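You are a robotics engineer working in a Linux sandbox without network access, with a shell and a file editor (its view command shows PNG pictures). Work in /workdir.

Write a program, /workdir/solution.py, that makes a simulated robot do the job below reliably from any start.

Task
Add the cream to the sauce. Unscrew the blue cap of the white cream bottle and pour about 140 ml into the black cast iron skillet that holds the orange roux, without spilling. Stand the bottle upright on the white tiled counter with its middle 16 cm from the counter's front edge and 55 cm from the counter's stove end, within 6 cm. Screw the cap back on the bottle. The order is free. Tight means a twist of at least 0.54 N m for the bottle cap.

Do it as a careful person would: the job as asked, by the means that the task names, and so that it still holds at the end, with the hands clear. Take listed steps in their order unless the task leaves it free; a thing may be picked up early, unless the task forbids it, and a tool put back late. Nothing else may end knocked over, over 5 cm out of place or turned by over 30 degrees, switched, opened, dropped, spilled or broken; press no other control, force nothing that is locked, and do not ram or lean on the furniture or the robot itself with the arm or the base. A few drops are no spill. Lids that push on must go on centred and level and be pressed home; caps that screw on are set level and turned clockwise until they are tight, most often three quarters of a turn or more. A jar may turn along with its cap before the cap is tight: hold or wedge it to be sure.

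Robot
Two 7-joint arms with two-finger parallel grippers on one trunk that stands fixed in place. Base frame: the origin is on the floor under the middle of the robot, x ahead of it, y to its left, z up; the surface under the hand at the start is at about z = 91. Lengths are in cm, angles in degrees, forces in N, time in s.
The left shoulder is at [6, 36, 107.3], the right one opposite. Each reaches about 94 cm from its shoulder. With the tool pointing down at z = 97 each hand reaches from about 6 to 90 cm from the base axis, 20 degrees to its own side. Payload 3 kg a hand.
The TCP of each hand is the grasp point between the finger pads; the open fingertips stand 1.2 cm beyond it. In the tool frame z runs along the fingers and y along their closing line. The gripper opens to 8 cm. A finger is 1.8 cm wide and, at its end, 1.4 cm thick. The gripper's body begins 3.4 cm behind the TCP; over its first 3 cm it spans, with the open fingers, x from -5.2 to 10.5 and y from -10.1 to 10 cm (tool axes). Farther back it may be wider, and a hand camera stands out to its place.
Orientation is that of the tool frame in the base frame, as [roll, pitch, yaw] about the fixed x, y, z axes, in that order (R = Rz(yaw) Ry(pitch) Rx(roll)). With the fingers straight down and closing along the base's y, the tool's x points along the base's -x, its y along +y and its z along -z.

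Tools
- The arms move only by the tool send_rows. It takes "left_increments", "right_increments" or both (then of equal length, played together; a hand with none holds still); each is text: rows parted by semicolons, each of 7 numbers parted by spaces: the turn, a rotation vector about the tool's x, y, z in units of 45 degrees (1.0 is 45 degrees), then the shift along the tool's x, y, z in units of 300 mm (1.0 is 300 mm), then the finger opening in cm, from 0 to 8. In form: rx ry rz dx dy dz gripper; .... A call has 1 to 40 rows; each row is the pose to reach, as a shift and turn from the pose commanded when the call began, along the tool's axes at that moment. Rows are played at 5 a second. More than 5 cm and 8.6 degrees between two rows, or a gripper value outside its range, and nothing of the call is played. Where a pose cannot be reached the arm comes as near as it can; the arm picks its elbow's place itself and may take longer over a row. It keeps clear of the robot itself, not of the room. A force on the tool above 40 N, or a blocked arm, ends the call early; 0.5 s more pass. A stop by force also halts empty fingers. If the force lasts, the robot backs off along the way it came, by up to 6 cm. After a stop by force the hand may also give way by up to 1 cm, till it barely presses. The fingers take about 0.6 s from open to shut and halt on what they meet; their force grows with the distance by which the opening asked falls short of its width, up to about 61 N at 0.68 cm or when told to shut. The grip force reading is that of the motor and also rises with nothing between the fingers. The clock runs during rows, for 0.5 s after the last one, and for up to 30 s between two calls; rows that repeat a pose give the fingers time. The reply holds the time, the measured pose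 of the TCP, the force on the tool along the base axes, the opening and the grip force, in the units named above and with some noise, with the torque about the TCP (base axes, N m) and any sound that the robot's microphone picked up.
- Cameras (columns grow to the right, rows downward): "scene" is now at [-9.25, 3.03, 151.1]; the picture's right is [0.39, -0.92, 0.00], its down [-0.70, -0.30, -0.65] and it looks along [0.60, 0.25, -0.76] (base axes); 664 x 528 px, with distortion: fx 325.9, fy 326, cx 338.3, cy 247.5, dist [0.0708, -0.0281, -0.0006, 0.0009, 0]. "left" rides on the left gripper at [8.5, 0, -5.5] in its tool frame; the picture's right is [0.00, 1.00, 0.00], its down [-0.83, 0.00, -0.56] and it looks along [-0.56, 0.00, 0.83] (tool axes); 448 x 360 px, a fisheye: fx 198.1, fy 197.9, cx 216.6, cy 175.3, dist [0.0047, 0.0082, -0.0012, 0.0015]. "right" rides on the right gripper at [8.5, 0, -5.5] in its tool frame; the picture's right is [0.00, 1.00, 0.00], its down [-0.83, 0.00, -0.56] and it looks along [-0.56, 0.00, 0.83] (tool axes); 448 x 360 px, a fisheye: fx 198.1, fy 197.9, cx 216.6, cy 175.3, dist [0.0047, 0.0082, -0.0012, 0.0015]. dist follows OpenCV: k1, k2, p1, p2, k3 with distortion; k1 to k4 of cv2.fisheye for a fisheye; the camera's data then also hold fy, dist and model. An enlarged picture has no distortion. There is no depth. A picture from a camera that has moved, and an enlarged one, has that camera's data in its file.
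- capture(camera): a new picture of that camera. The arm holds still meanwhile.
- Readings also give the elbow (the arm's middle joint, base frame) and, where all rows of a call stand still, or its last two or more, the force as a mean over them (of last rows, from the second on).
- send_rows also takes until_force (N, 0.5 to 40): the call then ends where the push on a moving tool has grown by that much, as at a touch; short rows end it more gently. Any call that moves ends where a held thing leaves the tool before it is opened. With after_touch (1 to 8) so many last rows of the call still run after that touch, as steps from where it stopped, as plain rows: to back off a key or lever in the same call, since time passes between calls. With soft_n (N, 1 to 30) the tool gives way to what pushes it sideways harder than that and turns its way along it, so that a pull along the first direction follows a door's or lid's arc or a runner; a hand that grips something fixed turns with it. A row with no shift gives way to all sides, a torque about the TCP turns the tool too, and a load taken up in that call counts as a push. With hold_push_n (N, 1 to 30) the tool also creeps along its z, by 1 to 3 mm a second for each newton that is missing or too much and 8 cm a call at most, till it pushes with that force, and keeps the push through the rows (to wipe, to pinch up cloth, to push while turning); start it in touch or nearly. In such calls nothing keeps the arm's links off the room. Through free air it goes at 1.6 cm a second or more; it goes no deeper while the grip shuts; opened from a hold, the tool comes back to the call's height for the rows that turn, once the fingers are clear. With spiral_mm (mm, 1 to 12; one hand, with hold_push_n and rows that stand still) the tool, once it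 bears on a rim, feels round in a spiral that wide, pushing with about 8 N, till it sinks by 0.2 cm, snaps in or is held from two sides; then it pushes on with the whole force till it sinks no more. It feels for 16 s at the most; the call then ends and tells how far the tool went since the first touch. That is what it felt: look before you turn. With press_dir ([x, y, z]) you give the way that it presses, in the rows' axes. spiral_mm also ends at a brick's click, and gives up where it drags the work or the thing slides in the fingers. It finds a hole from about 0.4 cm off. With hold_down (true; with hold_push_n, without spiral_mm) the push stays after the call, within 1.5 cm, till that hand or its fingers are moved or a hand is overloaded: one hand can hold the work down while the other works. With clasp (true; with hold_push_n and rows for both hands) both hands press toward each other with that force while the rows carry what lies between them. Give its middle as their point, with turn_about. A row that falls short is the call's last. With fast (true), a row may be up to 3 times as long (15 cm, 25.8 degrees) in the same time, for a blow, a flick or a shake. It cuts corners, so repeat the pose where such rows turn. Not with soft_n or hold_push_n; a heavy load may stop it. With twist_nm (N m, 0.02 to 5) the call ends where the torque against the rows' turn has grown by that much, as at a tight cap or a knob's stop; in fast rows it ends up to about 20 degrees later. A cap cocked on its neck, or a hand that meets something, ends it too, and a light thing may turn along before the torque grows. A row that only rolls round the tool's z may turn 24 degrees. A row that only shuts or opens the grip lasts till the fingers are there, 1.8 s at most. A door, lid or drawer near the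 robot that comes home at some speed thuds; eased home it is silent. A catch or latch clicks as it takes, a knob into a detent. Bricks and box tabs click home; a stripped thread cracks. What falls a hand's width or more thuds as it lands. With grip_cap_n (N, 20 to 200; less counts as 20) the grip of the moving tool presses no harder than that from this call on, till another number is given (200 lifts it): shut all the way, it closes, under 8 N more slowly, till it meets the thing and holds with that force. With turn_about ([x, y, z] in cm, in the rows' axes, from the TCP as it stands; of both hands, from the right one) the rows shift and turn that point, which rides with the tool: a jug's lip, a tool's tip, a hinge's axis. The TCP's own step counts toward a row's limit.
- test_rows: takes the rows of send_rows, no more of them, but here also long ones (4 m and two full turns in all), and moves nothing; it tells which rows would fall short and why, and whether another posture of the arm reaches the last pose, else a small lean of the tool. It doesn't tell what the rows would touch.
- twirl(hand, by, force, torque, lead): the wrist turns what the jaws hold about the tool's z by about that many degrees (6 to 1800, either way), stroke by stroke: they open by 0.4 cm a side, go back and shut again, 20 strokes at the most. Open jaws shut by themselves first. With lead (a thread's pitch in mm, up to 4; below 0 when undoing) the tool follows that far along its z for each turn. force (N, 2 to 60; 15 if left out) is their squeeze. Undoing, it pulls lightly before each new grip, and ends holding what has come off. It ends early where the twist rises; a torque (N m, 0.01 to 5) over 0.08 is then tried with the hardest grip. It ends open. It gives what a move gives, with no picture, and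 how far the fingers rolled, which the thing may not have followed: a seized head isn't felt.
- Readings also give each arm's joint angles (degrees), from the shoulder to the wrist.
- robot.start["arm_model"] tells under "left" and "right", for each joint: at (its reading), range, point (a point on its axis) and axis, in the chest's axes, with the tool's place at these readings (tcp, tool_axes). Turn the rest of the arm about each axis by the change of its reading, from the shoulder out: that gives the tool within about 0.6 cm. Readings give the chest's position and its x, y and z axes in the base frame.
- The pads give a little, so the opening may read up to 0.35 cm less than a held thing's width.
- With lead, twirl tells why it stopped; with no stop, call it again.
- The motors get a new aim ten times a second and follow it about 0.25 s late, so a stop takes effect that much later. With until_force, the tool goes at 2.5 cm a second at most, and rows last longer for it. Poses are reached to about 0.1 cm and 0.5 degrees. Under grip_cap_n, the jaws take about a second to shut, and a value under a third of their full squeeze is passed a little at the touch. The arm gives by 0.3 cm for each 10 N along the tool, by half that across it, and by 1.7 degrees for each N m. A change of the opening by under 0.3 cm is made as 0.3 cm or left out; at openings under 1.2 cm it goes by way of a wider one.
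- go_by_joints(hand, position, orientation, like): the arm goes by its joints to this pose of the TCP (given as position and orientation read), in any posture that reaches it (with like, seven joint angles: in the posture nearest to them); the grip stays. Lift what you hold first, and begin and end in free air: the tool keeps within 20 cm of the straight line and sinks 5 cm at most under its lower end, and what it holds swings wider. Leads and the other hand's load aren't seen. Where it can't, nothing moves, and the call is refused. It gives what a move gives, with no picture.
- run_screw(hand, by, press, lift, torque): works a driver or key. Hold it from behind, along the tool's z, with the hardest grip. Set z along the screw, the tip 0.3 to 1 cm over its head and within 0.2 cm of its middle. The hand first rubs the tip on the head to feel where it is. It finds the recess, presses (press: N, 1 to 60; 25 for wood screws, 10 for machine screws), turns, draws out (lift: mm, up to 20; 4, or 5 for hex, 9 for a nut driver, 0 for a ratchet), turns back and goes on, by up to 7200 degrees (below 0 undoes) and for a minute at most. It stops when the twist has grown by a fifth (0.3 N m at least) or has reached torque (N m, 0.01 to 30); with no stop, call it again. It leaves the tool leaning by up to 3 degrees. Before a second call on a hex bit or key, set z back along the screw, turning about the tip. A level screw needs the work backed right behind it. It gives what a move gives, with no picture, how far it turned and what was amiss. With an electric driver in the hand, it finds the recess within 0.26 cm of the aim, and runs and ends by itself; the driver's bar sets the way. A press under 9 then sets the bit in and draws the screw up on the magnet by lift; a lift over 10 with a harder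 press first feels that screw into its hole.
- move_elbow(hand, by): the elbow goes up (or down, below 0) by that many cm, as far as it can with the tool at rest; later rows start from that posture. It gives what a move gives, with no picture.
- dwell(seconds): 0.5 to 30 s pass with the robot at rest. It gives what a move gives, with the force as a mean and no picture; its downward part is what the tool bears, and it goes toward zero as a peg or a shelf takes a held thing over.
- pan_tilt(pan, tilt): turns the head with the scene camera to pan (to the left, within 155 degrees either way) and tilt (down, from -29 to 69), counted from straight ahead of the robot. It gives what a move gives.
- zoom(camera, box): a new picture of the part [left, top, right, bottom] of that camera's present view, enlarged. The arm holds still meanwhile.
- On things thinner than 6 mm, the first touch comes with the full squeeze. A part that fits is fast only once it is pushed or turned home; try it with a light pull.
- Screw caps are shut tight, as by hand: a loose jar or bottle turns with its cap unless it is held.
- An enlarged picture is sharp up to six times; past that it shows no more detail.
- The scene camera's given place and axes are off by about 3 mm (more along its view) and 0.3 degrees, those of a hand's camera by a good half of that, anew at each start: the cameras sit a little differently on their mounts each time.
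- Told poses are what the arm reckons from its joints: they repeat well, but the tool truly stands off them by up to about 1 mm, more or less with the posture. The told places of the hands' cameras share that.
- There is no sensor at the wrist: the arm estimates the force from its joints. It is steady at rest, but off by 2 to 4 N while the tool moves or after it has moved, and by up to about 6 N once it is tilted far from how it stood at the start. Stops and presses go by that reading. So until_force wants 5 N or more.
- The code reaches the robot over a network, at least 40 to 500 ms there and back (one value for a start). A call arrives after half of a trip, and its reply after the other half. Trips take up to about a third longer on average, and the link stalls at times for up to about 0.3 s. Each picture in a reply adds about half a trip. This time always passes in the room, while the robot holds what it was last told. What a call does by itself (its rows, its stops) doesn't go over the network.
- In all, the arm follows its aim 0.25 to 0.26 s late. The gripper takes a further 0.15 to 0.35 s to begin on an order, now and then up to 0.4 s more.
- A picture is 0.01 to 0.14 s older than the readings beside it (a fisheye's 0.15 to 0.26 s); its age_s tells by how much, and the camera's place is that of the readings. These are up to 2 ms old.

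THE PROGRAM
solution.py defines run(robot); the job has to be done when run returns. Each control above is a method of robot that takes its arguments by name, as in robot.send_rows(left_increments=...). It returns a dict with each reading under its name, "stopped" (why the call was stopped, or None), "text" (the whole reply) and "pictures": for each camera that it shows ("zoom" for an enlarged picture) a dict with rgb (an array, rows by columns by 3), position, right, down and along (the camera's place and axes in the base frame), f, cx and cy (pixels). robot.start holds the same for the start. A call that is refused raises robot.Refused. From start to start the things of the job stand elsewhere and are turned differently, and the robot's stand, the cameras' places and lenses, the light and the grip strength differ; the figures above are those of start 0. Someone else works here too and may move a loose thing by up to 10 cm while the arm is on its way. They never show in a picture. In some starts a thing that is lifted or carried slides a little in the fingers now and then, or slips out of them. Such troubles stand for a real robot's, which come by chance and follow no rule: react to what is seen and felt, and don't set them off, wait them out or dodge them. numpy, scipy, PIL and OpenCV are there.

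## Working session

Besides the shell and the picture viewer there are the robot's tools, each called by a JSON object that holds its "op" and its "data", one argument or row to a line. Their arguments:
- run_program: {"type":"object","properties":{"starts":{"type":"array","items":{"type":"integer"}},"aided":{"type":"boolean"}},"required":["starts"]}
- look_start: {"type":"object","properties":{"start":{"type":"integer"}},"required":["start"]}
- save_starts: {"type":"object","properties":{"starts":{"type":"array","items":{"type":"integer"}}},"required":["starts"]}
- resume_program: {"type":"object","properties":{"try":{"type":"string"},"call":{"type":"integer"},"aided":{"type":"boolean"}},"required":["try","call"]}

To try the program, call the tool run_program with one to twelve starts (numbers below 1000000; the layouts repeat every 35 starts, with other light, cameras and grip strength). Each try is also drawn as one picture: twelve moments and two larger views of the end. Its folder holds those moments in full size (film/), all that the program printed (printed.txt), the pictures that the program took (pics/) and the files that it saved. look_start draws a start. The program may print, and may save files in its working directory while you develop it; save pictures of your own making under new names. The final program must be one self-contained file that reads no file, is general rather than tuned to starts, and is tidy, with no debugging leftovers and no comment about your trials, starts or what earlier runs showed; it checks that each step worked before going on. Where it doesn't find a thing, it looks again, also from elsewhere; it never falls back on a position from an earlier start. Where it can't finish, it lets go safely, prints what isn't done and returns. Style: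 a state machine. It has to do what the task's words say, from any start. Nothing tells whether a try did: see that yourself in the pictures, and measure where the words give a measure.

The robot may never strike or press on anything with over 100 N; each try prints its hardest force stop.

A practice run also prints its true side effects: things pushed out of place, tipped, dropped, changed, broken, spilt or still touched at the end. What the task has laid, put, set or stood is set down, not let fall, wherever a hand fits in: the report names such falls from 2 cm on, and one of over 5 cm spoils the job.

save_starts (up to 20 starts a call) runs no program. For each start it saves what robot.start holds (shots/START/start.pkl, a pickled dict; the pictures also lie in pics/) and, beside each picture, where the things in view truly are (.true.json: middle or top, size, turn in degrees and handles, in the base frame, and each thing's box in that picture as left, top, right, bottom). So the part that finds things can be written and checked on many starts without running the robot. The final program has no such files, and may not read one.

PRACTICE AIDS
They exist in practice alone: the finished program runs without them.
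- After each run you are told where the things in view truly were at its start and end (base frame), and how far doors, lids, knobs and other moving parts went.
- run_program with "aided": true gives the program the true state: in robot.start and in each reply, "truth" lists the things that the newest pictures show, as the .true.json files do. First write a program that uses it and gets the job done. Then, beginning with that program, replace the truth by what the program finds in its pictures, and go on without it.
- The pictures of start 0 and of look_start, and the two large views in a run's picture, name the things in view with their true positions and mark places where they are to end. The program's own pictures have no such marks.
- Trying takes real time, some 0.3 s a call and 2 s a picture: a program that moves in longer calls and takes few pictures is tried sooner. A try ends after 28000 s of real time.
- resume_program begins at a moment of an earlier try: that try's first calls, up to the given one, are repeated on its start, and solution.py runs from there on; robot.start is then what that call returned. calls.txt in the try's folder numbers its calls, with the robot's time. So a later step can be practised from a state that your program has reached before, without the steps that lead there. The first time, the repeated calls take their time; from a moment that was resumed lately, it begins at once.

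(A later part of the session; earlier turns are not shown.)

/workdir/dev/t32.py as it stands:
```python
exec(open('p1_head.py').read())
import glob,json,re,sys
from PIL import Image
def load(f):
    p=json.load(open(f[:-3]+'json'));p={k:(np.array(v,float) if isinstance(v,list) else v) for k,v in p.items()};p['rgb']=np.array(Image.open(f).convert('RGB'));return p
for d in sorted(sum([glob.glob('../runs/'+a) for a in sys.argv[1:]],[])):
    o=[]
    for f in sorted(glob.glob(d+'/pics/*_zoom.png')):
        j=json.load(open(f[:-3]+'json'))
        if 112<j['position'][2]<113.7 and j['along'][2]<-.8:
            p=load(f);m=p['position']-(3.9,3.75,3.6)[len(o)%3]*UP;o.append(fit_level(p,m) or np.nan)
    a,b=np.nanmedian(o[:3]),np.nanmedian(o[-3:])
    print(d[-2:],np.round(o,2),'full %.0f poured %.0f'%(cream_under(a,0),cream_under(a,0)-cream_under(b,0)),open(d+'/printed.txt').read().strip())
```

{"op": "run_program", "data": {
  "starts": [59,60,61,62,63,64,65,66,67,68,69,70]
}}

```text
start 59: the program ran to its end; ended at 207 s after 76 calls; force stops 0; side effects: none; picture: runs/032_start59/film.png
truly, at the start (base frame, cm): crema bottle middle [92.6, -2.9, 101.2], turned -86.0 degrees; cast iron skillet middle [36.1, 22.7, 93.5], turned 87.0 degrees; front counter top [35.0, -42.0, 91.0], turned -90.0 degrees; sausage slice middle [69.8, 16.1, 94.7], turned -47.0 degrees; sausage slice middle [67.9, 14.9, 94.1], turned -156.0 degrees; prep bowl middle [55.9, -23.5, 93.2], turned -90.0 degrees; sausage slice middle [64.5, 12.6, 93.5], turned -23.0 degrees; sausage slice middle [67.2, 14.5, 93.4], turned 44.0 degrees; sausage slice middle [67.6, 18.6, 93.4], turned 111.0 degrees; sausage half slice middle [66.1, 10.6, 93.4], turned 100.0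 degrees; sausage slice middle [68.8, 10.3, 94.1], turned 3.0 degrees; sausage slice middle [70.2, 13.1, 94.2], turned -64.0 degrees; sausage slice middle [72.7, 13.8, 94.9], turned -114.0 degrees; sausage slice middle [71.5, 19.1, 94.1], turned 70.0 degrees; prep bowl middle [55.5, -39.2, 93.2], turned -60.0 degrees; sausage slice middle [69.1, 22.1, 93.4], turned -173.0 degrees
truly, at the end (base frame, cm): crema bottle middle [38.2, -15.1, 100.0], turned -6.0 degrees; cast iron skillet middle [36.1, 22.7, 93.5], turned 87.0 degrees; front counter top [35.0, -42.0, 91.0], turned -90.0 degrees; bottle cap middle [38.2, -15.1, 108.7], turned 74.0 degrees; prep bowl middle [55.9, -23.5, 93.2], turned -90.0 degrees; prep bowl middle [55.5, -39.2, 93.2], turned -60.0 degrees; garlic clove middle [56.4, -38.4, 91.9], turned 120.0 degrees; garlic clove middle [55.7, -40.4, 91.9], turned 0.0 degrees; pasta bowl middle [71.4, -30.3, 94.5], turned -90.0 degrees; prep bowl middle [57.0, -55.5, 93.2], turned -20.0 degrees; burner grate middle [43.0, 56.5, 90.9], turned -90.0 degrees; pasta bowl middle [71.4, -30.3, 93.3], turned -90.0 degrees; cooker dial middle [66.8, -52.4, 97.7], turned to 0.0 degrees (shut 0.0, open 120.0); shrimp piece middle [68.1, -8.1, 93.6], turned -61.0 degrees; stove oven dial middle [26.2, 48.5, 83.3], turned to 0.0 degrees (shut 0.0, open 260.0); shrimp piece middle [67.4, -5.9, 93.5], turned -102.0 degrees
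truly, parts that move: stove oven dial turns from 0 (shut) to 260 (open) degrees: 0 at the start, 0 to 0 on the way, 0 at the end; cooker dial turns from 0 (shut) to 120 (open) degrees: 0 at the start, 0 to 0 on the way, 0 at the end
Poured about 130 ml.

start 60: the program ran to its end; ended at 212 s after 75 calls; force stops 0; side effects: none; picture: runs/032_start60/film.png
truly, at the start (base frame, cm): crema bottle middle [92.6, -2.9, 101.2], turned -86.0 degrees; cast iron skillet middle [32.0, 19.7, 93.5], turned 94.0 degrees; front counter top [35.0, -42.0, 91.0], turned -90.0 degrees; sausage slice middle [69.8, 16.1, 94.7], turned -47.0 degrees; sausage slice middle [67.9, 14.9, 94.1], turned -156.0 degrees; sausage slice middle [64.5, 12.6, 93.5], turned -23.0 degrees; sausage slice middle [67.6, 18.6, 93.4], turned 111.0 degrees; sausage slice middle [67.2, 14.5, 93.4], turned 44.0 degrees; sausage slice middle [72.7, 13.8, 94.9], turned -114.0 degrees; sausage slice middle [70.2, 13.1, 94.2], turned -64.0 degrees; sausage slice middle [71.5, 19.1, 94.1], turned 70.0 degrees; sausage slice middle [68.8, 10.3, 94.1], turned 3.0 degrees; sausage slice middle [69.1, 22.1, 93.4], turned -173.0 degrees; sausage half slice middle [66.1, 10.6, 93.4], turned 100.0 degrees; prep bowl middle [55.5, -39.2, 93.2], turned -60.0 degrees; sausage slice middle [72.4, 16.0, 94.2], turned 162.0 degrees
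truly, at the end (base frame, cm): crema bottle middle [38.2, -15.9, 100.0], turned -20.0 degrees; cast iron skillet middle [32.0, 19.7, 93.5], turned 94.0 degrees; front counter top [35.0, -42.0, 91.0], turned -90.0 degrees; bottle cap middle [38.2, -15.9, 108.7], turned 70.0 degrees; prep bowl middle [55.9, -23.5, 93.2], turned -90.0 degrees; prep bowl middle [55.5, -39.2, 93.2], turned -60.0 degrees; garlic clove middle [55.7, -40.4, 91.9], turned 0.0 degrees; garlic clove middle [56.4, -38.4, 91.9], turned 120.0 degrees; prep bowl middle [57.0, -55.5, 93.2], turned -20.0 degrees; pasta bowl middle [71.4, -30.3, 94.5], turned -90.0 degrees; pasta bowl middle [71.4, -30.3, 93.3], turned -90.0 degrees; burner grate middle [43.0, 56.5, 90.9], turned -90.0 degrees; cooker dial middle [66.8, -52.4, 97.7], turned to 0.0 degrees (shut 0.0, open 120.0); shrimp piece middle [68.1, -8.1, 93.6], turned -61.0 degrees; stove oven dial middle [26.2, 48.5, 83.3], turned to 0.0 degrees (shut 0.0, open 260.0); shrimp piece middle [67.4, -5.9, 93.5], turned -102.0 degrees
truly, parts that move: cooker dial turns from 0 (shut) to 120 (open) degrees: 0 at the start, 0 to 0 on the way, 0 at the end; stove oven dial turns from 0 (shut) to 260 (open) degrees: 0 at the start, 0 to 0 on the way, 0 at the end
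Poured about 143 ml.

start 61: the program ran to its end; ended at 218 s after 87 calls; force stops 0; side effects: none; picture: runs/032_start61/film.png
truly, at the start (base frame, cm): crema bottle middle [92.6, -12.9, 101.2], turned -86.0 degrees; cast iron skillet middle [36.5, 8.4, 93.5], turned 90.0 degrees; front counter top [35.0, -52.0, 91.0], turned -90.0 degrees; sausage slice middle [64.5, 2.6, 93.5], turned -23.0 degrees; sausage slice middle [67.9, 4.9, 94.1], turned -156.0 degrees; sausage slice middle [67.6, 8.6, 93.4], turned 111.0 degrees; sausage slice middle [67.2, 4.5, 93.4], turned 44.0 degrees; sausage slice middle [69.8, 6.1, 94.7], turned -47.0 degrees; sausage half slice middle [66.1, 0.6, 93.4], turned 100.0 degrees; sausage slice middle [69.1, 12.1, 93.4], turned -173.0 degrees; sausage slice middle [68.8, 0.3, 94.1], turned 3.0 degrees; sausage slice middle [71.5, 9.1, 94.1], turned 70.0 degrees; sausage slice middle [70.2, 3.1, 94.2], turned -64.0 degrees; sausage slice middle [70.9, 9.5, 93.4], turned -148.0 degrees; sausage half slice middle [65.6, -3.8, 93.5], turned -178.0 degrees; sausage slice middle [72.7, 3.8, 94.9], turned -114.0 degrees
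truly, at the end (base frame, cm): crema bottle middle [38.7, -26.3, 100.0], turned -3.0 degrees; cast iron skillet middle [36.5, 8.4, 93.5], turned 90.0 degrees; front counter top [35.0, -52.0, 91.0], turned -90.0 degrees; bottle cap middle [38.7, -26.3, 108.7], turned 74.0 degrees; prep bowl middle [55.9, -33.5, 93.2], turned -90.0 degrees; prep bowl middle [55.5, -49.2, 93.2], turned -60.0 degrees; garlic clove middle [55.7, -50.4, 91.9], turned 0.0 degrees; garlic clove middle [56.4, -48.4, 91.9], turned 120.0 degrees; burner grate middle [43.0, 46.5, 90.9], turned -90.0 degrees; prep bowl middle [57.0, -65.5, 93.2], turned -20.0 degrees; pasta bowl middle [71.4, -40.3, 94.5], turned -90.0 degrees; pasta bowl middle [71.4, -40.3, 93.3], turned -90.0 degrees; cooker dial middle [66.8, -62.4, 97.7], turned to 0.0 degrees (shut 0.0, open 120.0); stove oven dial middle [26.2, 38.5, 83.3], turned to 0.0 degrees (shut 0.0, open 260.0); shrimp piece middle [68.1, -18.1, 93.6], turned -61.0 degrees; shrimp piece middle [67.4, -15.9, 93.5], turned -102.0 degrees
truly, parts that move: stove oven dial turns from 0 (shut) to 260 (open) degrees: 0 at the start, 0 to 0 on the way, 0 at the end; cooker dial turns from 0 (shut) to 120 (open) degrees: 0 at the start, 0 to 0 on the way, 0 at the end
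Poured about 143 ml.

start 62: the program ran to its end; ended at 232 s after 81 calls; force stops 0; side effects: none; picture: runs/032_start62/film.png
truly, at the start (base frame, cm): crema bottle middle [92.6, -2.9, 101.2], turned -86.0 degrees; cast iron skillet middle [36.5, 18.4, 93.5], turned 90.0 degrees; front counter top [35.0, -42.0, 91.0], turned -90.0 degrees; sausage slice middle [69.8, 16.1, 94.7], turned -47.0 degrees; sausage slice middle [67.9, 14.9, 94.1], turned -156.0 degrees; sausage slice middle [64.5, 12.6, 93.5], turned -23.0 degrees; sausage slice middle [67.6, 18.6, 93.4], turned 111.0 degrees; sausage slice middle [67.2, 14.5, 93.4], turned 44.0 degrees; sausage slice middle [69.1, 22.1, 93.4], turned -173.0 degrees; sausage slice middle [71.5, 19.1, 94.1], turned 70.0 degrees; sausage slice middle [70.2, 13.1, 94.2], turned -64.0 degrees; sausage slice middle [72.7, 13.8, 94.9], turned -114.0 degrees; sausage half slice middle [66.1, 10.6, 93.4], turned 100.0 degrees; sausage slice middle [68.8, 10.3, 94.1], turned 3.0 degrees; sausage slice middle [72.4, 16.0, 94.2], turned 162.0 degrees; sausage slice middle [70.9, 19.5, 93.4], turned -148.0 degrees
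truly, at the end (base frame, cm): crema bottle middle [38.2, -15.1, 100.0], turned -19.0 degrees; cast iron skillet middle [36.5, 18.4, 93.5], turned 90.0 degrees; front counter top [35.0, -42.0, 91.0], turned -90.0 degrees; bottle cap middle [38.2, -15.1, 108.7], turned 72.0 degrees; prep bowl middle [55.9, -23.5, 93.2], turned -90.0 degrees; prep bowl middle [55.5, -39.2, 93.2], turned -60.0 degrees; garlic clove middle [56.4, -38.4, 91.9], turned 120.0 degrees; garlic clove middle [55.7, -40.4, 91.9], turned 0.0 degrees; pasta bowl middle [71.4, -30.3, 94.5], turned -90.0 degrees; prep bowl middle [57.0, -55.5, 93.2], turned -20.0 degrees; burner grate middle [43.0, 56.5, 90.9], turned -90.0 degrees; pasta bowl middle [71.4, -30.3, 93.3], turned -90.0 degrees; cooker dial middle [66.8, -52.4, 97.7], turned to 0.0 degrees (shut 0.0, open 120.0); shrimp piece middle [68.1, -8.1, 93.6], turned -61.0 degrees; stove oven dial middle [26.2, 48.5, 83.3], turned to 0.0 degrees (shut 0.0, open 260.0); shrimp piece middle [67.4, -5.9, 93.5], turned -102.0 degrees
truly, parts that move: cooker dial turns from 0 (shut) to 120 (open) degrees: 0 at the start, 0 to 0 on the way, 0 at the end; stove oven dial turns from 0 (shut) to 260 (open) degrees: 0 at the start, 0 to 0 on the way, 0 at the end
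Poured about 142 ml.

start 63: the program ran to its end; ended at 202 s after 75 calls; force stops 0; side effects: none; picture: runs/032_start63/film.png
truly, at the start (base frame, cm): crema bottle middle [92.6, -2.9, 101.2], turned -86.0 degrees; cast iron skillet middle [36.5, 18.4, 93.5], turned 90.0 degrees; front counter top [35.0, -42.0, 91.0], turned -90.0 degrees; sausage slice middle [64.5, 12.7, 93.5], turned -23.0 degrees; sausage slice middle [67.9, 14.9, 94.1], turned -156.0 degrees; sausage slice middle [69.8, 16.2, 94.7], turned -47.0 degrees; sausage slice middle [67.2, 14.5, 93.4], turned 44.0 degrees; sausage slice middle [67.6, 18.6, 93.4], turned 111.0 degrees; sausage half slice middle [66.1, 10.6, 93.4], turned 100.0 degrees; sausage slice middle [68.8, 10.3, 94.1], turned 3.0 degrees; sausage slice middle [70.2, 13.1, 94.2], turned -64.0 degrees; sausage half slice middle [65.6, 6.2, 93.5], turned -178.0 degrees; sausage slice middle [69.1, 22.1, 93.4], turned -173.0 degrees; sausage slice middle [71.5, 19.2, 94.1], turned 70.0 degrees; sausage slice middle [72.7, 13.9, 94.9], turned -114.0 degrees; sausage slice middle [70.9, 19.5, 93.4], turned -148.0 degrees
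truly, at the end (base frame, cm): crema bottle middle [37.6, -15.5, 100.0], turned -20.0 degrees; cast iron skillet middle [36.5, 18.4, 93.5], turned 90.0 degrees; front counter top [35.0, -42.0, 91.0], turned -90.0 degrees; bottle cap middle [37.6, -15.5, 108.7], turned 70.0 degrees; prep bowl middle [55.9, -23.5, 93.2], turned -90.0 degrees; prep bowl middle [55.5, -39.2, 93.2], turned -60.0 degrees; garlic clove middle [55.7, -40.4, 91.9], turned 0.0 degrees; garlic clove middle [56.5, -38.4, 91.9], turned 120.0 degrees; prep bowl middle [57.0, -55.5, 93.2], turned -20.0 degrees; pasta bowl middle [71.4, -30.3, 94.5], turned -90.0 degrees; burner grate middle [43.0, 56.5, 90.9], turned -90.0 degrees; pasta bowl middle [71.4, -30.3, 93.3], turned -90.0 degrees; cooker dial middle [66.8, -52.4, 97.7], turned to 0.0 degrees (shut 0.0, open 120.0); shrimp piece middle [68.1, -8.1, 93.6], turned -61.0 degrees; stove oven dial middle [26.2, 48.5, 83.3], turned to 0.0 degrees (shut 0.0, open 260.0); shrimp piece middle [67.4, -5.8, 93.5], turned -102.0 degrees
truly, parts that move: stove oven dial turns from 0 (shut) to 260 (open) degrees: 0 at the start, 0 to 0 on the way, 0 at the end; cooker dial turns from 0 (shut) to 120 (open) degrees: 0 at the start, 0 to 0 on the way, 0 at the end
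Poured about 156 ml.

start 64: the program ran to its end; ended at 197 s after 75 calls; force stops 0; side effects: none; picture: runs/032_start64/film.png
truly, at the start (base frame, cm): crema bottle middle [92.6, -2.9, 101.2], turned -86.0 degrees; cast iron skillet middle [36.5, 18.4, 93.5], turned 90.0 degrees; front counter top [35.0, -42.0, 91.0], turned -90.0 degrees; prep bowl middle [55.9, -23.5, 93.2], turned -90.0 degrees; pasta bowl middle [71.4, -30.3, 94.5], turned -90.0 degrees; pasta bowl middle [71.4, -30.3, 93.3], turned -90.0 degrees; prep bowl middle [55.5, -39.2, 93.2], turned -60.0 degrees; garlic clove middle [56.5, -38.4, 91.9], turned 120.0 degrees; garlic clove middle [54.4, -38.8, 91.9], turned -120.0 degrees; glass lid middle [82.2, -52.4, 110.0], turned -90.0 degrees; garlic clove middle [55.7, -40.4, 91.9], turned 0.0 degrees; shrimp piece middle [68.1, -8.1, 93.6], turned -61.0 degrees; shrimp piece middle [70.2, -8.8, 93.6], turned -115.0 degrees; shrimp piece middle [70.9, -7.6, 94.4], turned -104.0 degrees; shrimp piece middle [68.6, -5.7, 94.5], turned -121.0 degrees; shrimp piece middle [73.0, -8.6, 93.6], turned -179.0 degrees
truly, at the end (base frame, cm): crema bottle middle [37.6, -15.2, 100.0], turned -20.0 degrees; cast iron skillet middle [36.5, 18.4, 93.5], turned 90.0 degrees; front counter top [35.0, -42.0, 91.0], turned -90.0 degrees; bottle cap middle [37.6, -15.2, 108.7], turned 70.0 degrees; prep bowl middle [55.9, -23.5, 93.2], turned -90.0 degrees; prep bowl middle [55.5, -39.2, 93.2], turned -60.0 degrees; garlic clove middle [55.7, -40.4, 91.9], turned 0.0 degrees; garlic clove middle [56.5, -38.4, 91.9], turned 120.0 degrees; prep bowl middle [57.0, -55.5, 93.2], turned -20.0 degrees; pasta bowl middle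 [71.4, -30.3, 94.5], turned -90.0 degrees; burner grate middle [43.0, 56.5, 90.9], turned -90.0 degrees; pasta bowl middle [71.4, -30.3, 93.3], turned -90.0 degrees; cooker dial middle [66.8, -52.4, 97.7], turned to 0.0 degrees (shut 0.0, open 120.0); shrimp piece middle [68.1, -8.1, 93.6], turned -61.0 degrees; stove oven dial middle [26.2, 48.5, 83.3], turned to 0.0 degrees (shut 0.0, open 260.0); shrimp piece middle [67.4, -5.8, 93.5], turned -102.0 degrees
truly, parts that move: stove oven dial turns from 0 (shut) to 260 (open) degrees: 0 at the start, 0 to 0 on the way, 0 at the end; top drawer slides from 0 (shut) to 475 (open) mm: 0 at the start, 0 to 0 on the way, 0 at the end; cooker dial turns from 0 (shut) to 120 (open) degrees: 0 at the start, 0 to 0 on the way, 0 at the end
Poured about 151 ml.

start 65: the program ran to its end; ended at 222 s after 73 calls; force stops 0; side effects: none; picture: runs/032_start65/film.png
truly, at the start (base frame, cm): crema bottle middle [92.6, -2.9, 101.2], turned -86.0 degrees; cast iron skillet middle [36.5, 18.4, 93.5], turned 90.0 degrees; front counter top [35.0, -42.0, 91.0], turned -90.0 degrees; sausage slice middle [69.8, 16.2, 94.7], turned -47.0 degrees; sausage slice middle [69.1, 22.1, 93.4], turned -173.0 degrees; sausage slice middle [67.6, 18.6, 93.4], turned 111.0 degrees; sausage slice middle [71.5, 19.2, 94.1], turned 70.0 degrees; sausage slice middle [67.9, 14.9, 94.1], turned -156.0 degrees; prep bowl middle [55.9, -23.5, 93.2], turned -90.0 degrees; sausage slice middle [70.9, 19.5, 93.4], turned -148.0 degrees; sausage slice middle [74.9, 22.1, 94.1], turned -89.0 degrees; sausage slice middle [67.2, 14.5, 93.4], turned 44.0 degrees; sausage slice middle [72.4, 16.0, 94.2], turned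 162.0 degrees; sausage slice middle [72.7, 13.9, 94.9], turned -114.0 degrees; sausage slice middle [73.7, 23.4, 93.4], turned 53.0 degrees; sausage slice middle [64.5, 12.7, 93.5], turned -23.0 degrees
truly, at the end (base frame, cm): crema bottle middle [38.8, -15.1, 100.0], turned -20.0 degrees; cast iron skillet middle [36.5, 18.4, 93.5], turned 90.0 degrees; front counter top [35.0, -42.0, 91.0], turned -90.0 degrees; bottle cap middle [38.8, -15.1, 108.7], turned 70.0 degrees; prep bowl middle [55.9, -23.5, 93.2], turned -90.0 degrees; prep bowl middle [55.5, -39.2, 93.2], turned -60.0 degrees; garlic clove middle [56.5, -38.4, 91.9], turned 120.0 degrees; garlic clove middle [55.7, -40.4, 91.9], turned 0.0 degrees; pasta bowl middle [71.4, -30.3, 94.5], turned -90.0 degrees; prep bowl middle [57.0, -55.5, 93.2], turned -20.0 degrees; pasta bowl middle [71.4, -30.3, 93.3], turned -90.0 degrees; burner grate middle [43.0, 56.5, 90.9], turned -90.0 degrees; cooker dial middle [66.8, -52.4, 97.7], turned to 0.0 degrees (shut 0.0, open 120.0); shrimp piece middle [68.1, -8.1, 93.6], turned -61.0 degrees; stove oven dial middle [26.2, 48.5, 83.3], turned to 0.0 degrees (shut 0.0, open 260.0); shrimp piece middle [67.4, -5.8, 93.5], turned -102.0 degrees
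truly, parts that move: cooker dial turns from 0 (shut) to 120 (open) degrees: 0 at the start, 0 to 0 on the way, 0 at the end; stove oven dial turns from 0 (shut) to 260 (open) degrees: 0 at the start, 0 to 0 on the way, 0 at the end
Poured about 145 ml.

start 66: the program ran to its end; ended at 205 s after 80 calls; force stops 0; side effects: none; picture: runs/032_start66/film.png
truly, at the start (base frame, cm): crema bottle middle [92.6, -2.9, 101.2], turned -86.0 degrees; cast iron skillet middle [36.5, 18.4, 93.5], turned 90.0 degrees; front counter top [35.0, -42.0, 91.0], turned -90.0 degrees; prep bowl middle [55.9, -23.5, 93.2], turned -90.0 degrees; sausage slice middle [64.5, 12.7, 93.5], turned -23.0 degrees; sausage slice middle [67.9, 14.9, 94.1], turned -156.0 degrees; sausage slice middle [67.2, 14.5, 93.4], turned 44.0 degrees; sausage half slice middle [66.1, 10.6, 93.4], turned 100.0 degrees; sausage slice middle [67.6, 18.6, 93.4], turned 111.0 degrees; sausage slice middle [69.8, 16.2, 94.7], turned -47.0 degrees; pasta bowl middle [71.4, -30.3, 94.5], turned -90.0 degrees; prep bowl middle [55.5, -39.2, 93.2], turned -60.0 degrees; sausage half slice middle [65.6, 6.2, 93.5], turned -178.0 degrees; sausage slice middle [68.8, 10.3, 94.1], turned 3.0 degrees; sausage slice middle [69.1, 22.1, 93.4], turned -173.0 degrees; sausage slice middle [70.2, 13.1, 94.2], turned -64.0 degrees
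truly, at the end (base frame, cm): crema bottle middle [38.4, -14.6, 100.0], turned -21.0 degrees; cast iron skillet middle [36.5, 18.4, 93.5], turned 90.0 degrees; front counter top [35.0, -42.0, 91.0], turned -90.0 degrees; bottle cap middle [38.4, -14.6, 108.7], turned 73.0 degrees; prep bowl middle [55.9, -23.5, 93.2], turned -90.0 degrees; prep bowl middle [55.5, -39.2, 93.2], turned -60.0 degrees; garlic clove middle [56.5, -38.4, 91.9], turned 120.0 degrees; garlic clove middle [55.7, -40.4, 91.9], turned 0.0 degrees; pasta bowl middle [71.4, -30.3, 94.5], turned -90.0 degrees; prep bowl middle [57.0, -55.5, 93.2], turned -20.0 degrees; pasta bowl middle [71.4, -30.3, 93.3], turned -90.0 degrees; burner grate middle [43.0, 56.5, 90.9], turned -90.0 degrees; cooker dial middle [66.8, -52.4, 97.7], turned to 0.0 degrees (shut 0.0, open 120.0); shrimp piece middle [68.1, -8.1, 93.6], turned -61.0 degrees; shrimp piece middle [67.4, -5.8, 93.5], turned -102.0 degrees; shrimp piece middle [70.2, -8.8, 93.6], turned -115.0 degrees
truly, parts that move: cooker dial turns from 0 (shut) to 120 (open) degrees: 0 at the start, 0 to 0 on the way, 0 at the end; stove oven dial turns from 0 (shut) to 260 (open) degrees: 0 at the start, 0 to 0 on the way, 0 at the end
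Poured about 148 ml.

start 67: the program ran to its end; ended at 245 s after 105 calls; force stops 0; side effects: none; picture: runs/032_start67/film.png
truly, at the start (base frame, cm): crema bottle middle [92.6, -12.9, 101.2], turned -86.0 degrees; cast iron skillet middle [36.5, 8.4, 93.5], turned 90.0 degrees; front counter top [35.0, -52.0, 91.0], turned -90.0 degrees; sausage slice middle [64.5, 2.6, 93.5], turned -23.0 degrees; sausage slice middle [67.9, 4.9, 94.1], turned -156.0 degrees; sausage slice middle [69.8, 6.1, 94.7], turned -47.0 degrees; sausage slice middle [67.6, 8.6, 93.4], turned 111.0 degrees; sausage slice middle [67.2, 4.5, 93.4], turned 44.0 degrees; sausage half slice middle [66.1, 0.6, 93.4], turned 100.0 degrees; sausage slice middle [69.1, 12.1, 93.4], turned -173.0 degrees; sausage slice middle [68.8, 0.3, 94.1], turned 3.0 degrees; sausage slice middle [70.2, 3.1, 94.2], turned -64.0 degrees; sausage slice middle [71.5, 9.1, 94.1], turned 70.0 degrees; sausage slice middle [72.7, 3.8, 94.9], turned -114.0 degrees; sausage slice middle [70.9, 9.5, 93.4], turned -148.0 degrees; sausage slice middle [72.4, 6.0, 94.2], turned 162.0 degrees
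truly, at the end (base frame, cm): crema bottle middle [38.0, -24.3, 100.0], turned -5.0 degrees; cast iron skillet middle [36.5, 8.4, 93.5], turned 90.0 degrees; front counter top [35.0, -52.0, 91.0], turned -90.0 degrees; bottle cap middle [38.0, -24.3, 108.7], turned 76.0 degrees; prep bowl middle [55.9, -33.5, 93.2], turned -90.0 degrees; prep bowl middle [55.5, -49.2, 93.2], turned -60.0 degrees; garlic clove middle [56.4, -48.4, 91.9], turned 120.0 degrees; garlic clove middle [55.7, -50.4, 91.9], turned 0.0 degrees; burner grate middle [43.0, 46.5, 90.9], turned -90.0 degrees; pasta bowl middle [71.4, -40.3, 94.5], turned -90.0 degrees; prep bowl middle [57.0, -65.5, 93.2], turned -20.0 degrees; pasta bowl middle [71.4, -40.3, 93.3], turned -90.0 degrees; cooker dial middle [66.8, -62.4, 97.7], turned to 0.0 degrees (shut 0.0, open 120.0); stove oven dial middle [26.2, 38.5, 83.3], turned to 0.0 degrees (shut 0.0, open 260.0); shrimp piece middle [68.1, -18.1, 93.6], turned -61.0 degrees; shrimp piece middle [67.4, -15.9, 93.5], turned -102.0 degrees
truly, parts that move: stove oven dial turns from 0 (shut) to 260 (open) degrees: 0 at the start, 0 to 0 on the way, 0 at the end; cooker dial turns from 0 (shut) to 120 (open) degrees: 0 at the start, 0 to 0 on the way, 0 at the end
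The step 'lift' was cut short: a hand lost its load.
Poured about 144 ml.

start 68: the program ran to its end; ended at 204 s after 81 calls; force stops 0; side effects: none; picture: runs/032_start68/film.png
truly, at the start (base frame, cm): crema bottle middle [92.6, -2.9, 101.2], turned -86.0 degrees; cast iron skillet middle [36.5, 18.4, 93.5], turned 90.0 degrees; front counter top [35.0, -42.0, 91.0], turned -90.0 degrees; prep bowl middle [55.9, -23.5, 93.2], turned -90.0 degrees; prep bowl middle [55.5, -39.2, 93.2], turned -60.0 degrees; garlic clove middle [54.4, -38.8, 91.9], turned -120.0 degrees; garlic clove middle [56.5, -38.4, 91.9], turned 120.0 degrees; shrimp piece middle [68.1, -8.1, 93.6], turned -61.0 degrees; shrimp piece middle [68.6, -5.7, 94.5], turned -121.0 degrees; shrimp piece middle [67.4, -5.8, 93.5], turned -102.0 degrees; garlic clove middle [55.7, -40.4, 91.9], turned 0.0 degrees; shrimp piece middle [70.2, -8.8, 93.6], turned -115.0 degrees; shrimp piece middle [70.9, -7.6, 94.4], turned -104.0 degrees; pasta bowl middle [71.4, -30.3, 94.5], turned -90.0 degrees; shrimp piece middle [69.6, -3.2, 94.4], turned -173.0 degrees; pasta bowl middle [71.4, -30.3, 93.3], turned -90.0 degrees
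truly, at the end (base frame, cm): crema bottle middle [38.5, -13.7, 100.0], turned -7.0 degrees; cast iron skillet middle [36.5, 18.4, 93.5], turned 90.0 degrees; front counter top [35.0, -42.0, 91.0], turned -90.0 degrees; bottle cap middle [38.5, -13.7, 108.7], turned 76.0 degrees; prep bowl middle [55.9, -23.5, 93.2], turned -90.0 degrees; prep bowl middle [55.5, -39.2, 93.2], turned -60.0 degrees; garlic clove middle [56.5, -38.4, 91.9], turned 120.0 degrees; garlic clove middle [55.7, -40.4, 91.9], turned 0.0 degrees; pasta bowl middle [71.4, -30.3, 94.5], turned -90.0 degrees; pasta bowl middle [71.4, -30.3, 93.3], turned -90.0 degrees; burner grate middle [43.0, 56.5, 90.9], turned -90.0 degrees; prep bowl middle [57.0, -55.5, 93.2], turned -20.0 degrees; cooker dial middle [66.8, -52.4, 97.7], turned to 0.0 degrees (shut 0.0, open 120.0); shrimp piece middle [68.1, -8.1, 93.6], turned -61.0 degrees; shrimp piece middle [67.4, -5.8, 93.5], turned -102.0 degrees; shrimp piece middle [70.2, -8.8, 93.6], turned -115.0 degrees
truly, parts that move: top drawer slides from 0 (shut) to 475 (open) mm: 0 at the start, 0 to 0 on the way, 0 at the end; cooker dial turns from 0 (shut) to 120 (open) degrees: 0 at the start, 0 to 0 on the way, 0 at the end; stove oven dial turns from 0 (shut) to 260 (open) degrees: 0 at the start, 0 to 0 on the way, 0 at the end
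Poured about 140 ml.

start 69: the program ran to its end; ended at 190 s after 75 calls; force stops 0; side effects: none; picture: runs/032_start69/film.png
truly, at the start (base frame, cm): crema bottle middle [92.6, -2.9, 101.2], turned -86.0 degrees; cast iron skillet middle [36.5, 18.4, 93.5], turned 90.0 degrees; front counter top [35.0, -42.0, 91.0], turned -90.0 degrees; prep bowl middle [55.9, -23.5, 93.2], turned -90.0 degrees; prep bowl middle [55.5, -39.2, 93.2], turned -60.0 degrees; garlic clove middle [54.4, -38.8, 91.9], turned -120.0 degrees; shrimp piece middle [68.1, -8.1, 93.6], turned -61.0 degrees; garlic clove middle [56.5, -38.4, 91.9], turned 120.0 degrees; shrimp piece middle [68.6, -5.7, 94.5], turned -121.0 degrees; shrimp piece middle [67.4, -5.8, 93.5], turned -102.0 degrees; garlic clove middle [55.7, -40.4, 91.9], turned 0.0 degrees; shrimp piece middle [70.2, -8.8, 93.6], turned -115.0 degrees; shrimp piece middle [70.9, -7.6, 94.4], turned -104.0 degrees; pasta bowl middle [71.4, -30.3, 94.5], turned -90.0 degrees; shrimp piece middle [69.6, -3.2, 94.4], turned -173.0 degrees; shrimp piece middle [67.8, -2.2, 93.5], turned 176.0 degrees
truly, at the end (base frame, cm): crema bottle middle [38.7, -14.8, 100.0], turned -16.0 degrees; cast iron skillet middle [36.5, 18.4, 93.5], turned 90.0 degrees; front counter top [35.0, -42.0, 91.0], turned -90.0 degrees; bottle cap middle [38.7, -14.8, 108.7], turned 74.0 degrees; prep bowl middle [55.9, -23.5, 93.2], turned -90.0 degrees; prep bowl middle [55.5, -39.2, 93.2], turned -60.0 degrees; garlic clove middle [56.5, -38.4, 91.9], turned 120.0 degrees; garlic clove middle [55.7, -40.4, 91.9], turned 0.0 degrees; pasta bowl middle [71.4, -30.3, 94.5], turned -90.0 degrees; prep bowl middle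 [57.0, -55.5, 93.2], turned -20.0 degrees; pasta bowl middle [71.4, -30.3, 93.3], turned -90.0 degrees; burner grate middle [43.0, 56.5, 90.9], turned -90.0 degrees; cooker dial middle [66.8, -52.4, 97.7], turned to 0.0 degrees (shut 0.0, open 120.0); shrimp piece middle [68.1, -8.1, 93.6], turned -61.0 degrees; shrimp piece middle [67.4, -5.8, 93.5], turned -102.0 degrees; stove oven dial middle [26.2, 48.5, 83.3], turned to 0.0 degrees (shut 0.0, open 260.0)
truly, parts that move: top drawer slides from 0 (shut) to 475 (open) mm: 0 at the start, 0 to 0 on the way, 0 at the end; cooker dial turns from 0 (shut) to 120 (open) degrees: 0 at the start, 0 to 0 on the way, 0 at the end; stove oven dial turns from 0 (shut) to 260 (open) degrees: 0 at the start, 0 to 0 on the way, 0 at the end
Poured about 150 ml.

start 70: the program ran to its end; ended at 219 s after 76 calls; force stops 0; side effects: none; picture: runs/032_start70/film.png
truly, at the start (base frame, cm): crema bottle middle [87.7, 2.1, 101.2], turned -86.0 degrees; cast iron skillet middle [29.3, 20.7, 93.5], turned 98.0 degrees; front counter top [30.0, -37.0, 91.0], turned -90.0 degrees; dish cupboard light button middle [68.3, -10.2, 140.6], slid to -0.0 (shut 0.0, open 0.2); prep bowl middle [50.9, -18.5, 93.2], turned -90.0 degrees; sausage slice middle [59.5, 17.6, 93.5], turned -23.0 degrees; prep bowl middle [50.5, -34.2, 93.2], turned -60.0 degrees; garlic clove middle [49.3, -33.8, 91.9], turned -120.0 degrees; sausage slice middle [62.9, 19.9, 94.1], turned -156.0 degrees; garlic clove middle [51.4, -33.4, 91.9], turned 120.0 degrees; sausage half slice middle [61.1, 15.6, 93.4], turned 100.0 degrees; sausage slice middle [62.2, 19.5, 93.4], turned 44.0 degrees; sausage slice middle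 [64.8, 21.2, 94.7], turned -47.0 degrees; sausage slice middle [62.6, 23.6, 93.4], turned 111.0 degrees; garlic clove middle [50.7, -35.4, 91.9], turned 0.0 degrees; sausage slice middle [63.8, 15.3, 94.1], turned 3.0 degrees
truly, at the end (base frame, cm): crema bottle middle [33.3, -10.1, 100.0], turned -126.0 degrees; cast iron skillet middle [29.3, 20.7, 93.5], turned 98.0 degrees; front counter top [30.0, -37.0, 91.0], turned -90.0 degrees; bottle cap middle [33.3, -10.1, 108.7], turned -64.0 degrees; prep bowl middle [50.9, -18.5, 93.2], turned -90.0 degrees; prep bowl middle [50.5, -34.2, 93.2], turned -60.0 degrees; garlic clove middle [49.3, -33.8, 91.9], turned -120.0 degrees; garlic clove middle [51.4, -33.4, 91.9], turned 120.0 degrees; garlic clove middle [50.7, -35.4, 91.9], turned 0.0 degrees; pasta bowl middle [66.4, -25.3, 94.5], turned -90.0 degrees; prep bowl middle [52.0, -50.5, 93.2], turned -20.0 degrees; pasta bowl middle [66.4, -25.3, 93.3], turned -90.0 degrees; cooker dial middle [61.8, -47.4, 97.7], turned to 0.0 degrees (shut 0.0, open 120.0); sausage slice middle [64.1, 27.1, 93.4], turned -173.0 degrees; sausage slice middle [62.6, 23.6, 93.4], turned 111.0 degrees; sausage slice middle [59.5, 17.6, 93.5], turned -23.0 degrees
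truly, parts that move: dish cupboard light button slides from 0 (shut) to 2 (open) mm: -0 at the start, -0 to -0 on the way, -0 at the end; cooker dial turns from 0 (shut) to 120 (open) degrees: 0 at the start, 0 to 0 on the way, 0 at the end
Poured about 153 ml.
```

View /workdir/runs/032_start67/film.png

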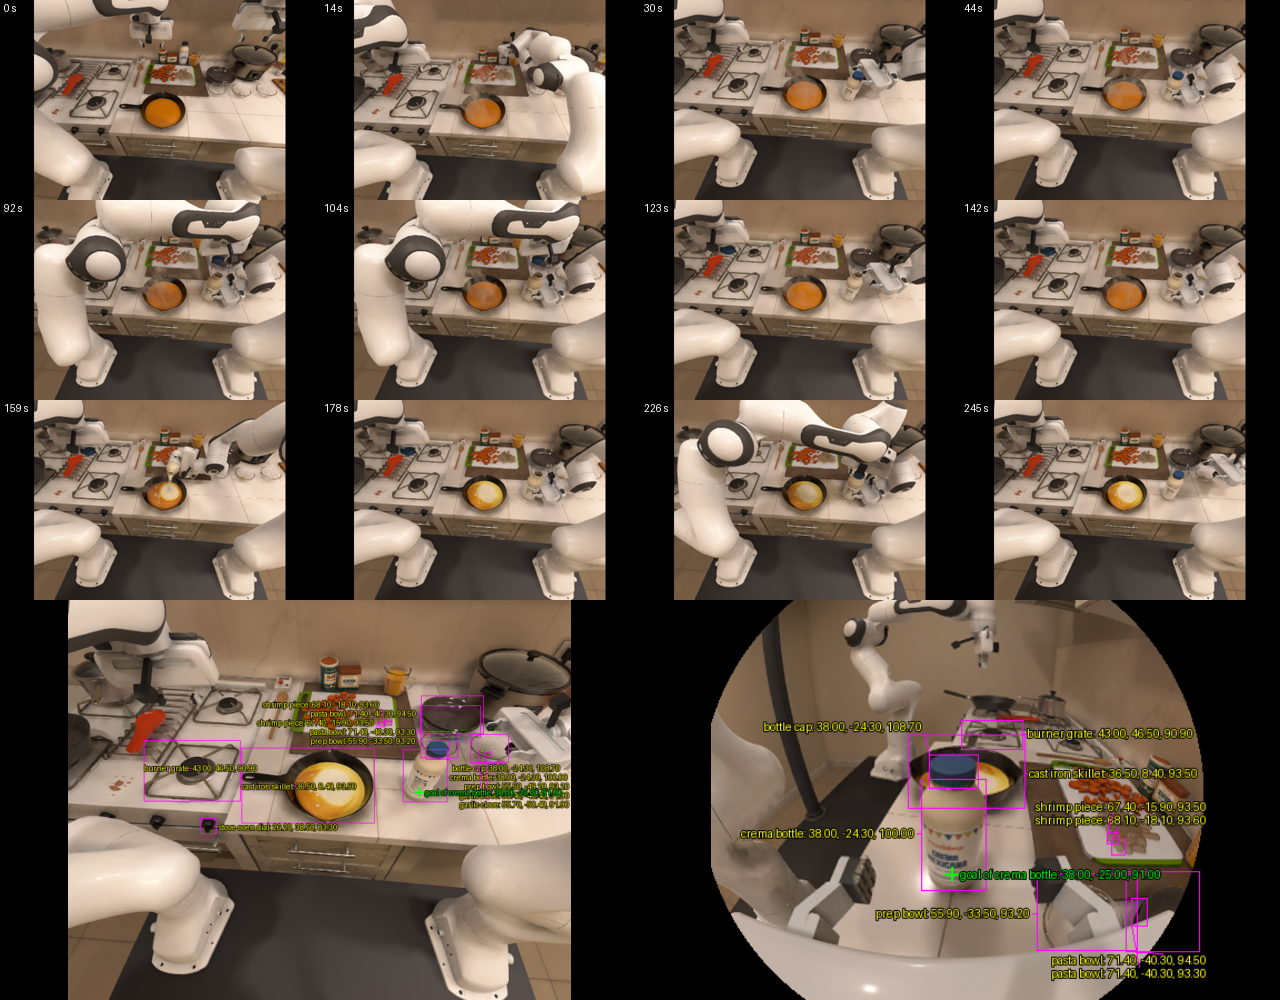

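```bash
cd /workdir; cut -c1-230 runs/032_start67/calls.txt; ls runs/032_start67 runs/032_start67/pics; cd dev; python3 t32.py '032_*'
```

```text
1 0.7 s zoom
2 7.8 s send_rows
3 8.0 s zoom
4 9.7 s send_rows
5 9.8 s zoom
6 11.8 s send_rows
7 14.5 s send_rows
8 15.7 s pan_tilt
9 15.8 s capture
10 17.9 s send_rows
11 24.1 s send_rows
12 28.2 s send_rows
13 29.8 s send_rows
14 31.7 s send_rows
15 34.3 s send_rows
16 34.4 s zoom
17 37.2 s send_rows
18 37.3 s zoom
19 39.4 s send_rows
20 41.9 s send_rows
21 43.8 s send_rows
22 48.0 s send_rows
23 50.0 s send_rows
24 85.4 s twirl
25 88.2 s send_rows
26 90.0 s send_rows
27 91.7 s send_rows
28 91.8 s zoom
29 93.5 s send_rows
30 96.0 s send_rows
31 97.4 s send_rows
32 97.5 s zoom
33 99.2 s send_rows
34 101.8 s send_rows
35 103.8 s send_rows
36 105.4 s send_rows
37 105.6 s zoom
38 107.1 s send_rows
39 107.3 s zoom
40 108.8 s send_rows
41 109.0 s zoom
42 113.5 s send_rows
43 114.6 s pan_tilt
44 114.8 s capture
45 117.8 s send_rows
46 120.1 s send_rows
47 122.6 s send_rows
48 126.6 s send_rows
49 126.7 s zoom
50 128.7 s send_rows
51 131.3 s send_rows
52 132.7 s send_rows
53 134.3 s send_rows
54 134.5 s zoom
55 136.0 s send_rows
56 136.2 s zoom
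57 137.7 s send_rows
58 137.8 s zoom
59 142.3 s send_rows
60 143.5 s pan_tilt
61 143.6 s capture
62 146.1 s send_rows
63 146.2 s capture
64 149.3 s send_rows
65 150.5 s pan_tilt
66 150.6 s capture
67 151.0 s capture
68 157.5 s send_rows
69 159.1 s dwell
70 160.8 s dwell
71 162.4 s dwell
72 163.8 s dwell
73 168.3 s send_rows
74 168.4 s capture
75 171.5 s send_rows
76 178.2 s send_rows
77 179.5 s send_rows
78 183.6 s send_rows
79 183.7 s zoom
80 185.4 s send_rows
81 187.8 s send_rows
82 189.3 s send_rows
83 189.4 s zoom
84 191.1 s send_rows
85 193.5 s send_rows
86 195.5 s send_rows
87 197.1 s send_rows
88 197.2 s zoom
89 198.8 s send_rows
90 199.0 s zoom
91 200.5 s send_rows
92 200.6 s zoom
93 202.3 s send_rows
94 202.5 s zoom
95 202.8 s zoom
96 205.1 s send_rows
97 208.1 s send_rows
98 226.3 s twirl
99 227.8 s send_rows
100 234.6 s send_rows
101 238.8 s send_rows
102 240.0 s send_rows
103 242.7 s send_rows
104 244.7 s send_rows
105 244.8 s zoom
runs/032_start67:
calls.txt
film
film.png
pics
printed.txt
solution.py

runs/032_start67/pics:
000_left.json
000_left.png
000_right.json
000_right.png
000_scene.json
000_scene.png
001_zoom.json
001_zoom.png
004_zoom.json
004_zoom.png
006_zoom.json
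006_zoom.png
011_scene.json
011_scene.png
020_zoom.json
020_zoom.png
023_zoom.json
023_zoom.png
037_zoom.json
037_zoom.png
042_zoom.json
042_zoom.png
048_zoom.json
048_zoom.png
050_zoom.json
050_zoom.png
052_zoom.json
052_zoom.png
056_scene.json
056_scene.png
062_zoom.json
062_zoom.png
068_zoom.json
068_zoom.png
070_zoom.json
070_zoom.png
072_zoom.json
072_zoom.png
076_scene.json
076_scene.png
078_right.json
078_right.png
081_scene.json
081_scene.png
082_right.json
082_right.png
091_right.json
091_right.png
097_zoom.json
097_zoom.png
102_zoom.json
102_zoom.png
107_zoom.json
107_zoom.png
110_zoom.json
110_zoom.png
112_zoom.json
112_zoom.png
114_zoom.json
114_zoom.png
115_zoom.json
115_zoom.png
127_zoom.json
127_zoom.png
59 [ 9.64  9.55  9.58 12.92 12.92 12.91] full 317 poured 130 Poured about 130 ml.
60 [ 9.25  9.41  9.25   nan   nan 12.97] full 329 poured 145 Poured about 143 ml.
61 [ 8.79  8.71  8.78 12.4  12.43 12.43] full 348 poured 142 Poured about 143 ml.
62 [ 8.39   nan  8.49 12.16 12.17 12.09] full 361 poured 145 Poured about 142 ml.
63 [ 9.44  9.51  9.34 13.42 13.47 13.41] full 322 poured 155 Poured about 156 ml.
64 [ 7.75  7.79  7.79 11.62 11.72 11.57] full 387 poured 149 Poured about 151 ml.
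65 [ 7.91  8.42  8.31 12.1  12.13 12.09] full 366 poured 147 Poured about 145 ml.
66 [ 9.57  9.58  9.55 13.36 13.39 13.37] full 317 poured 148 Poured about 148 ml.
67 [10.42 10.46 10.3  10.43 10.45 10.36 14.03 14.07 14.13] full 284 poured 142 The step 'lift' was cut short: a hand lost its load.
Poured about 144 ml.
68 [ 9.25  9.32  9.23 12.91 12.97 12.86] full 329 poured 142 Poured about 140 ml.
69 [10.2  10.13 10.17 14.05 14.04 13.97] full 294 poured 151 Poured about 150 ml.
70 [ 8.37  8.21  8.22 12.18 12.16 12.14] full 370 poured 154 Poured about 153 ml.
```

View /workdir/runs/032_start70/film.png

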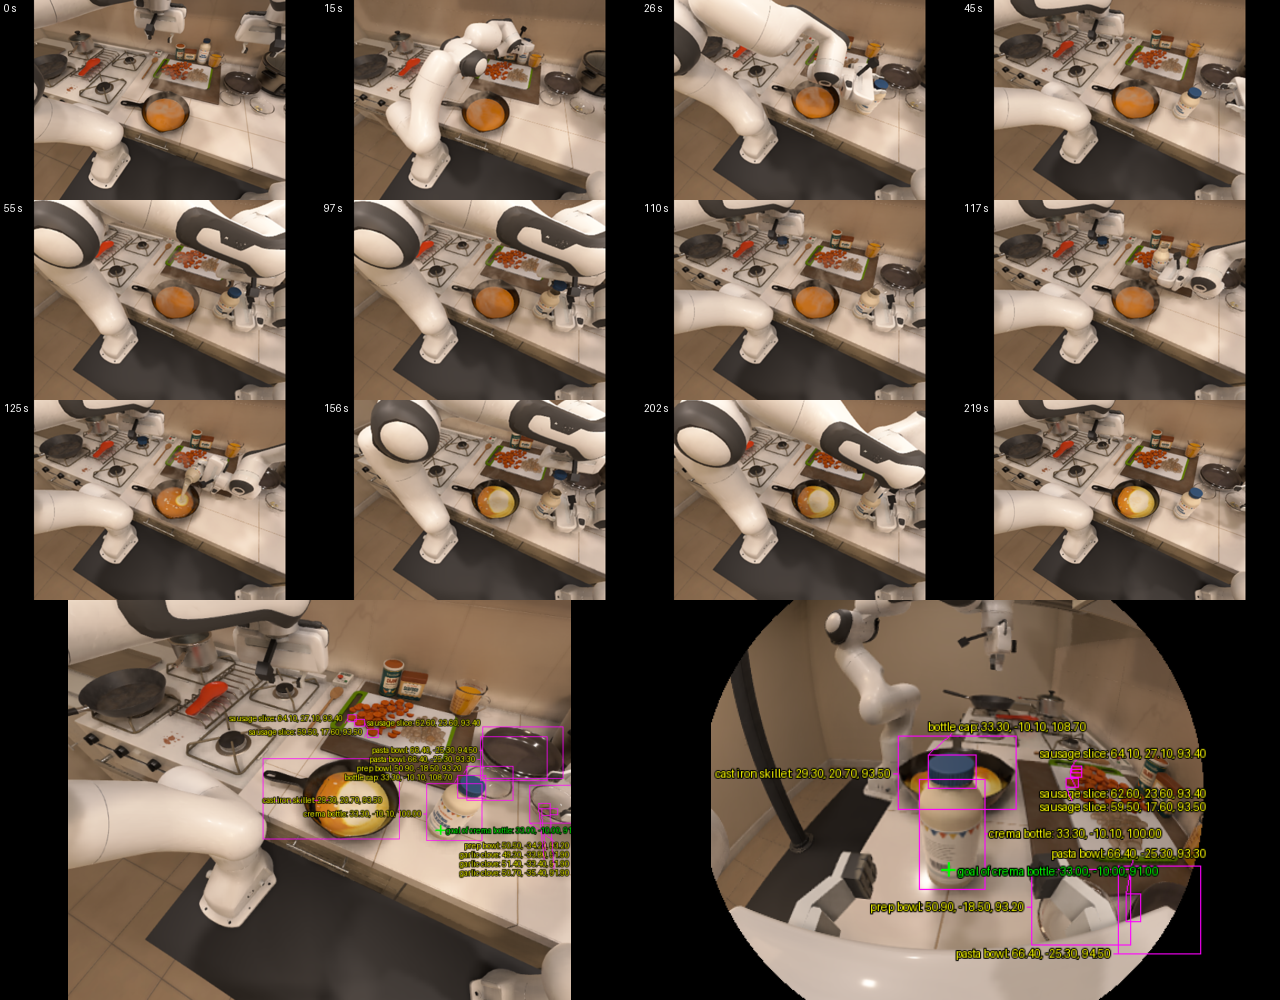

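```bash
cd /workdir; ls runs/032_start70/film; for d in runs/032_start*; do echo "${d##*start}: $(awk '{printf "%s", ($4=="send_rows"?".":($4=="zoom"?"z":($4=="twirl"?" T ":($4=="capture"?"c":($4=="dwell"?"d":"p")))))}' $d/calls.txt)"; done; cat dev/t32.py
python3 - <<'P'
import glob
from PIL import Image, ImageDraw
ims=[]
for d in sorted(glob.glob('/workdir/runs/032_start*')):
    f=sorted(glob.glob(d+'/film/*'))
    ims.append((d,f))
print(ims[0][1])
P
```

```text
00_0s.png
01_15s.png
02_26s.png
03_45s.png
04_55s.png
05_97s.png
06_110s.png
07_117s.png
08_125s.png
09_156s.png
10_202s.png
11_219s.png
59: z.z.z..pc.......z.z..... T ...z.z.z.z.pc.c.pcc.dddd.c...zdd.z.z.z.zz.. T ......z
60: z.z.z..pc......z.z..... T ...z.z.z.z.pc.c.pcc.dddd.c...zdd.z.z.z.zz.. T ......z
61: z.z.z..pc......z.z..... T ...z...z....z.z.z.pc.c.pcc.dddd.c...z...z....z.z.z.zz.. T ......z
62: z.z.z..pc......z.z..... T ...z...z....z.z.z.pc.c.pcc.dddd.c...zd.z.z.z.zz.. T ......z
63: z.z.z..pc......z.z..... T ...z.z.z.z.pc.c.pcc.dddd.c...zdd.z.z.z.zz.. T ......z
64: z.z.z..pc......z.z..... T ...z.z.z.z.pc.c.pcc.dddd.c...zdd.z.z.z.zz.. T ......z
65: z.z.z..pc......z.z..... T ...z.z.z.z.pc.c.pcc.ddd.c...zd.z.z.z.zz.. T ......z
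66: z.z.z..pc......z.z..... T ...z.z.z.z.pc.c.pcc.dddd.c...z...z....z.z.z.zz.. T ......z
67: z.z.z..pc......z.z..... T ...z...z....z.z.z.pc....z....z.z.z.pc.c.pcc.dddd.c....z...z....z.z.z.zz.. T ......z
68: z.z.z..pc.......z.z..... T ...z.z.z.z.pc.c.pcc.dddd.c...z...z....z.z.z.zz.. T ......z
69: z.z.z..pc......z.z..... T ...z.z.z.z.pc.c.pcc.dddd.c...zdd.z.z.z.zz.. T ......z
70: z.z.z..pc.......z.z..... T ...z.z.z.z.pc.c.pcc.dddd.c...zdd.z.z.z.zz.. T ......z
exec(open('p1_head.py').read())
import glob,json,re,sys
from PIL import Image
def load(f):
    p=json.load(open(f[:-3]+'json'));p={k:(np.array(v,float) if isinstance(v,list) else v) for k,v in p.items()};p['rgb']=np.array(Image.open(f).convert('RGB'));return p
for d in sorted(sum([glob.glob('../runs/'+a) for a in sys.argv[1:]],[])):
    o=[]
    for f in sorted(glob.glob(d+'/pics/*_zoom.png')):
        j=json.load(open(f[:-3]+'json'))
        if 112<j['position'][2]<113.7 and j['along'][2]<-.8:
            p=load(f);m=p['position']-(3.9,3.75,3.6)[len(o)%3]*UP;o.append(fit_level(p,m) or np.nan)
    a,b=np.nanmedian(o[:3]),np.nanmedian(o[-3:])
    print(d[-2:],np.round(o,2),'full %.0f poured %.0f'%(cream_under(a,0),cream_under(a,0)-cream_under(b,0)),open(d+'/printed.txt').read().strip())
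['/workdir/runs/032_start59/film/00_0s.png', '/workdir/runs/032_start59/film/01_14s.png', '/workdir/runs/032_start59/film/02_24s.png', '/workdir/runs/032_start59/film/03_41s.png', '/workdir/runs/032_start59/film/04_85s.png', '/workdir/runs/032_start59/film/05_97s.png', '/workdir/runs/032_start59/film/06_102s.png', '/workdir/runs/032_start59/film/07_110s.png', '/workdir/runs/032_start59/film/08_123s.png', '/workdir/runs/032_start59/film/09_148s.png', '/workdir/runs/032_start59/film/10_188s.png', '/workdir/runs/032_start59/film/11_207s.png']
```

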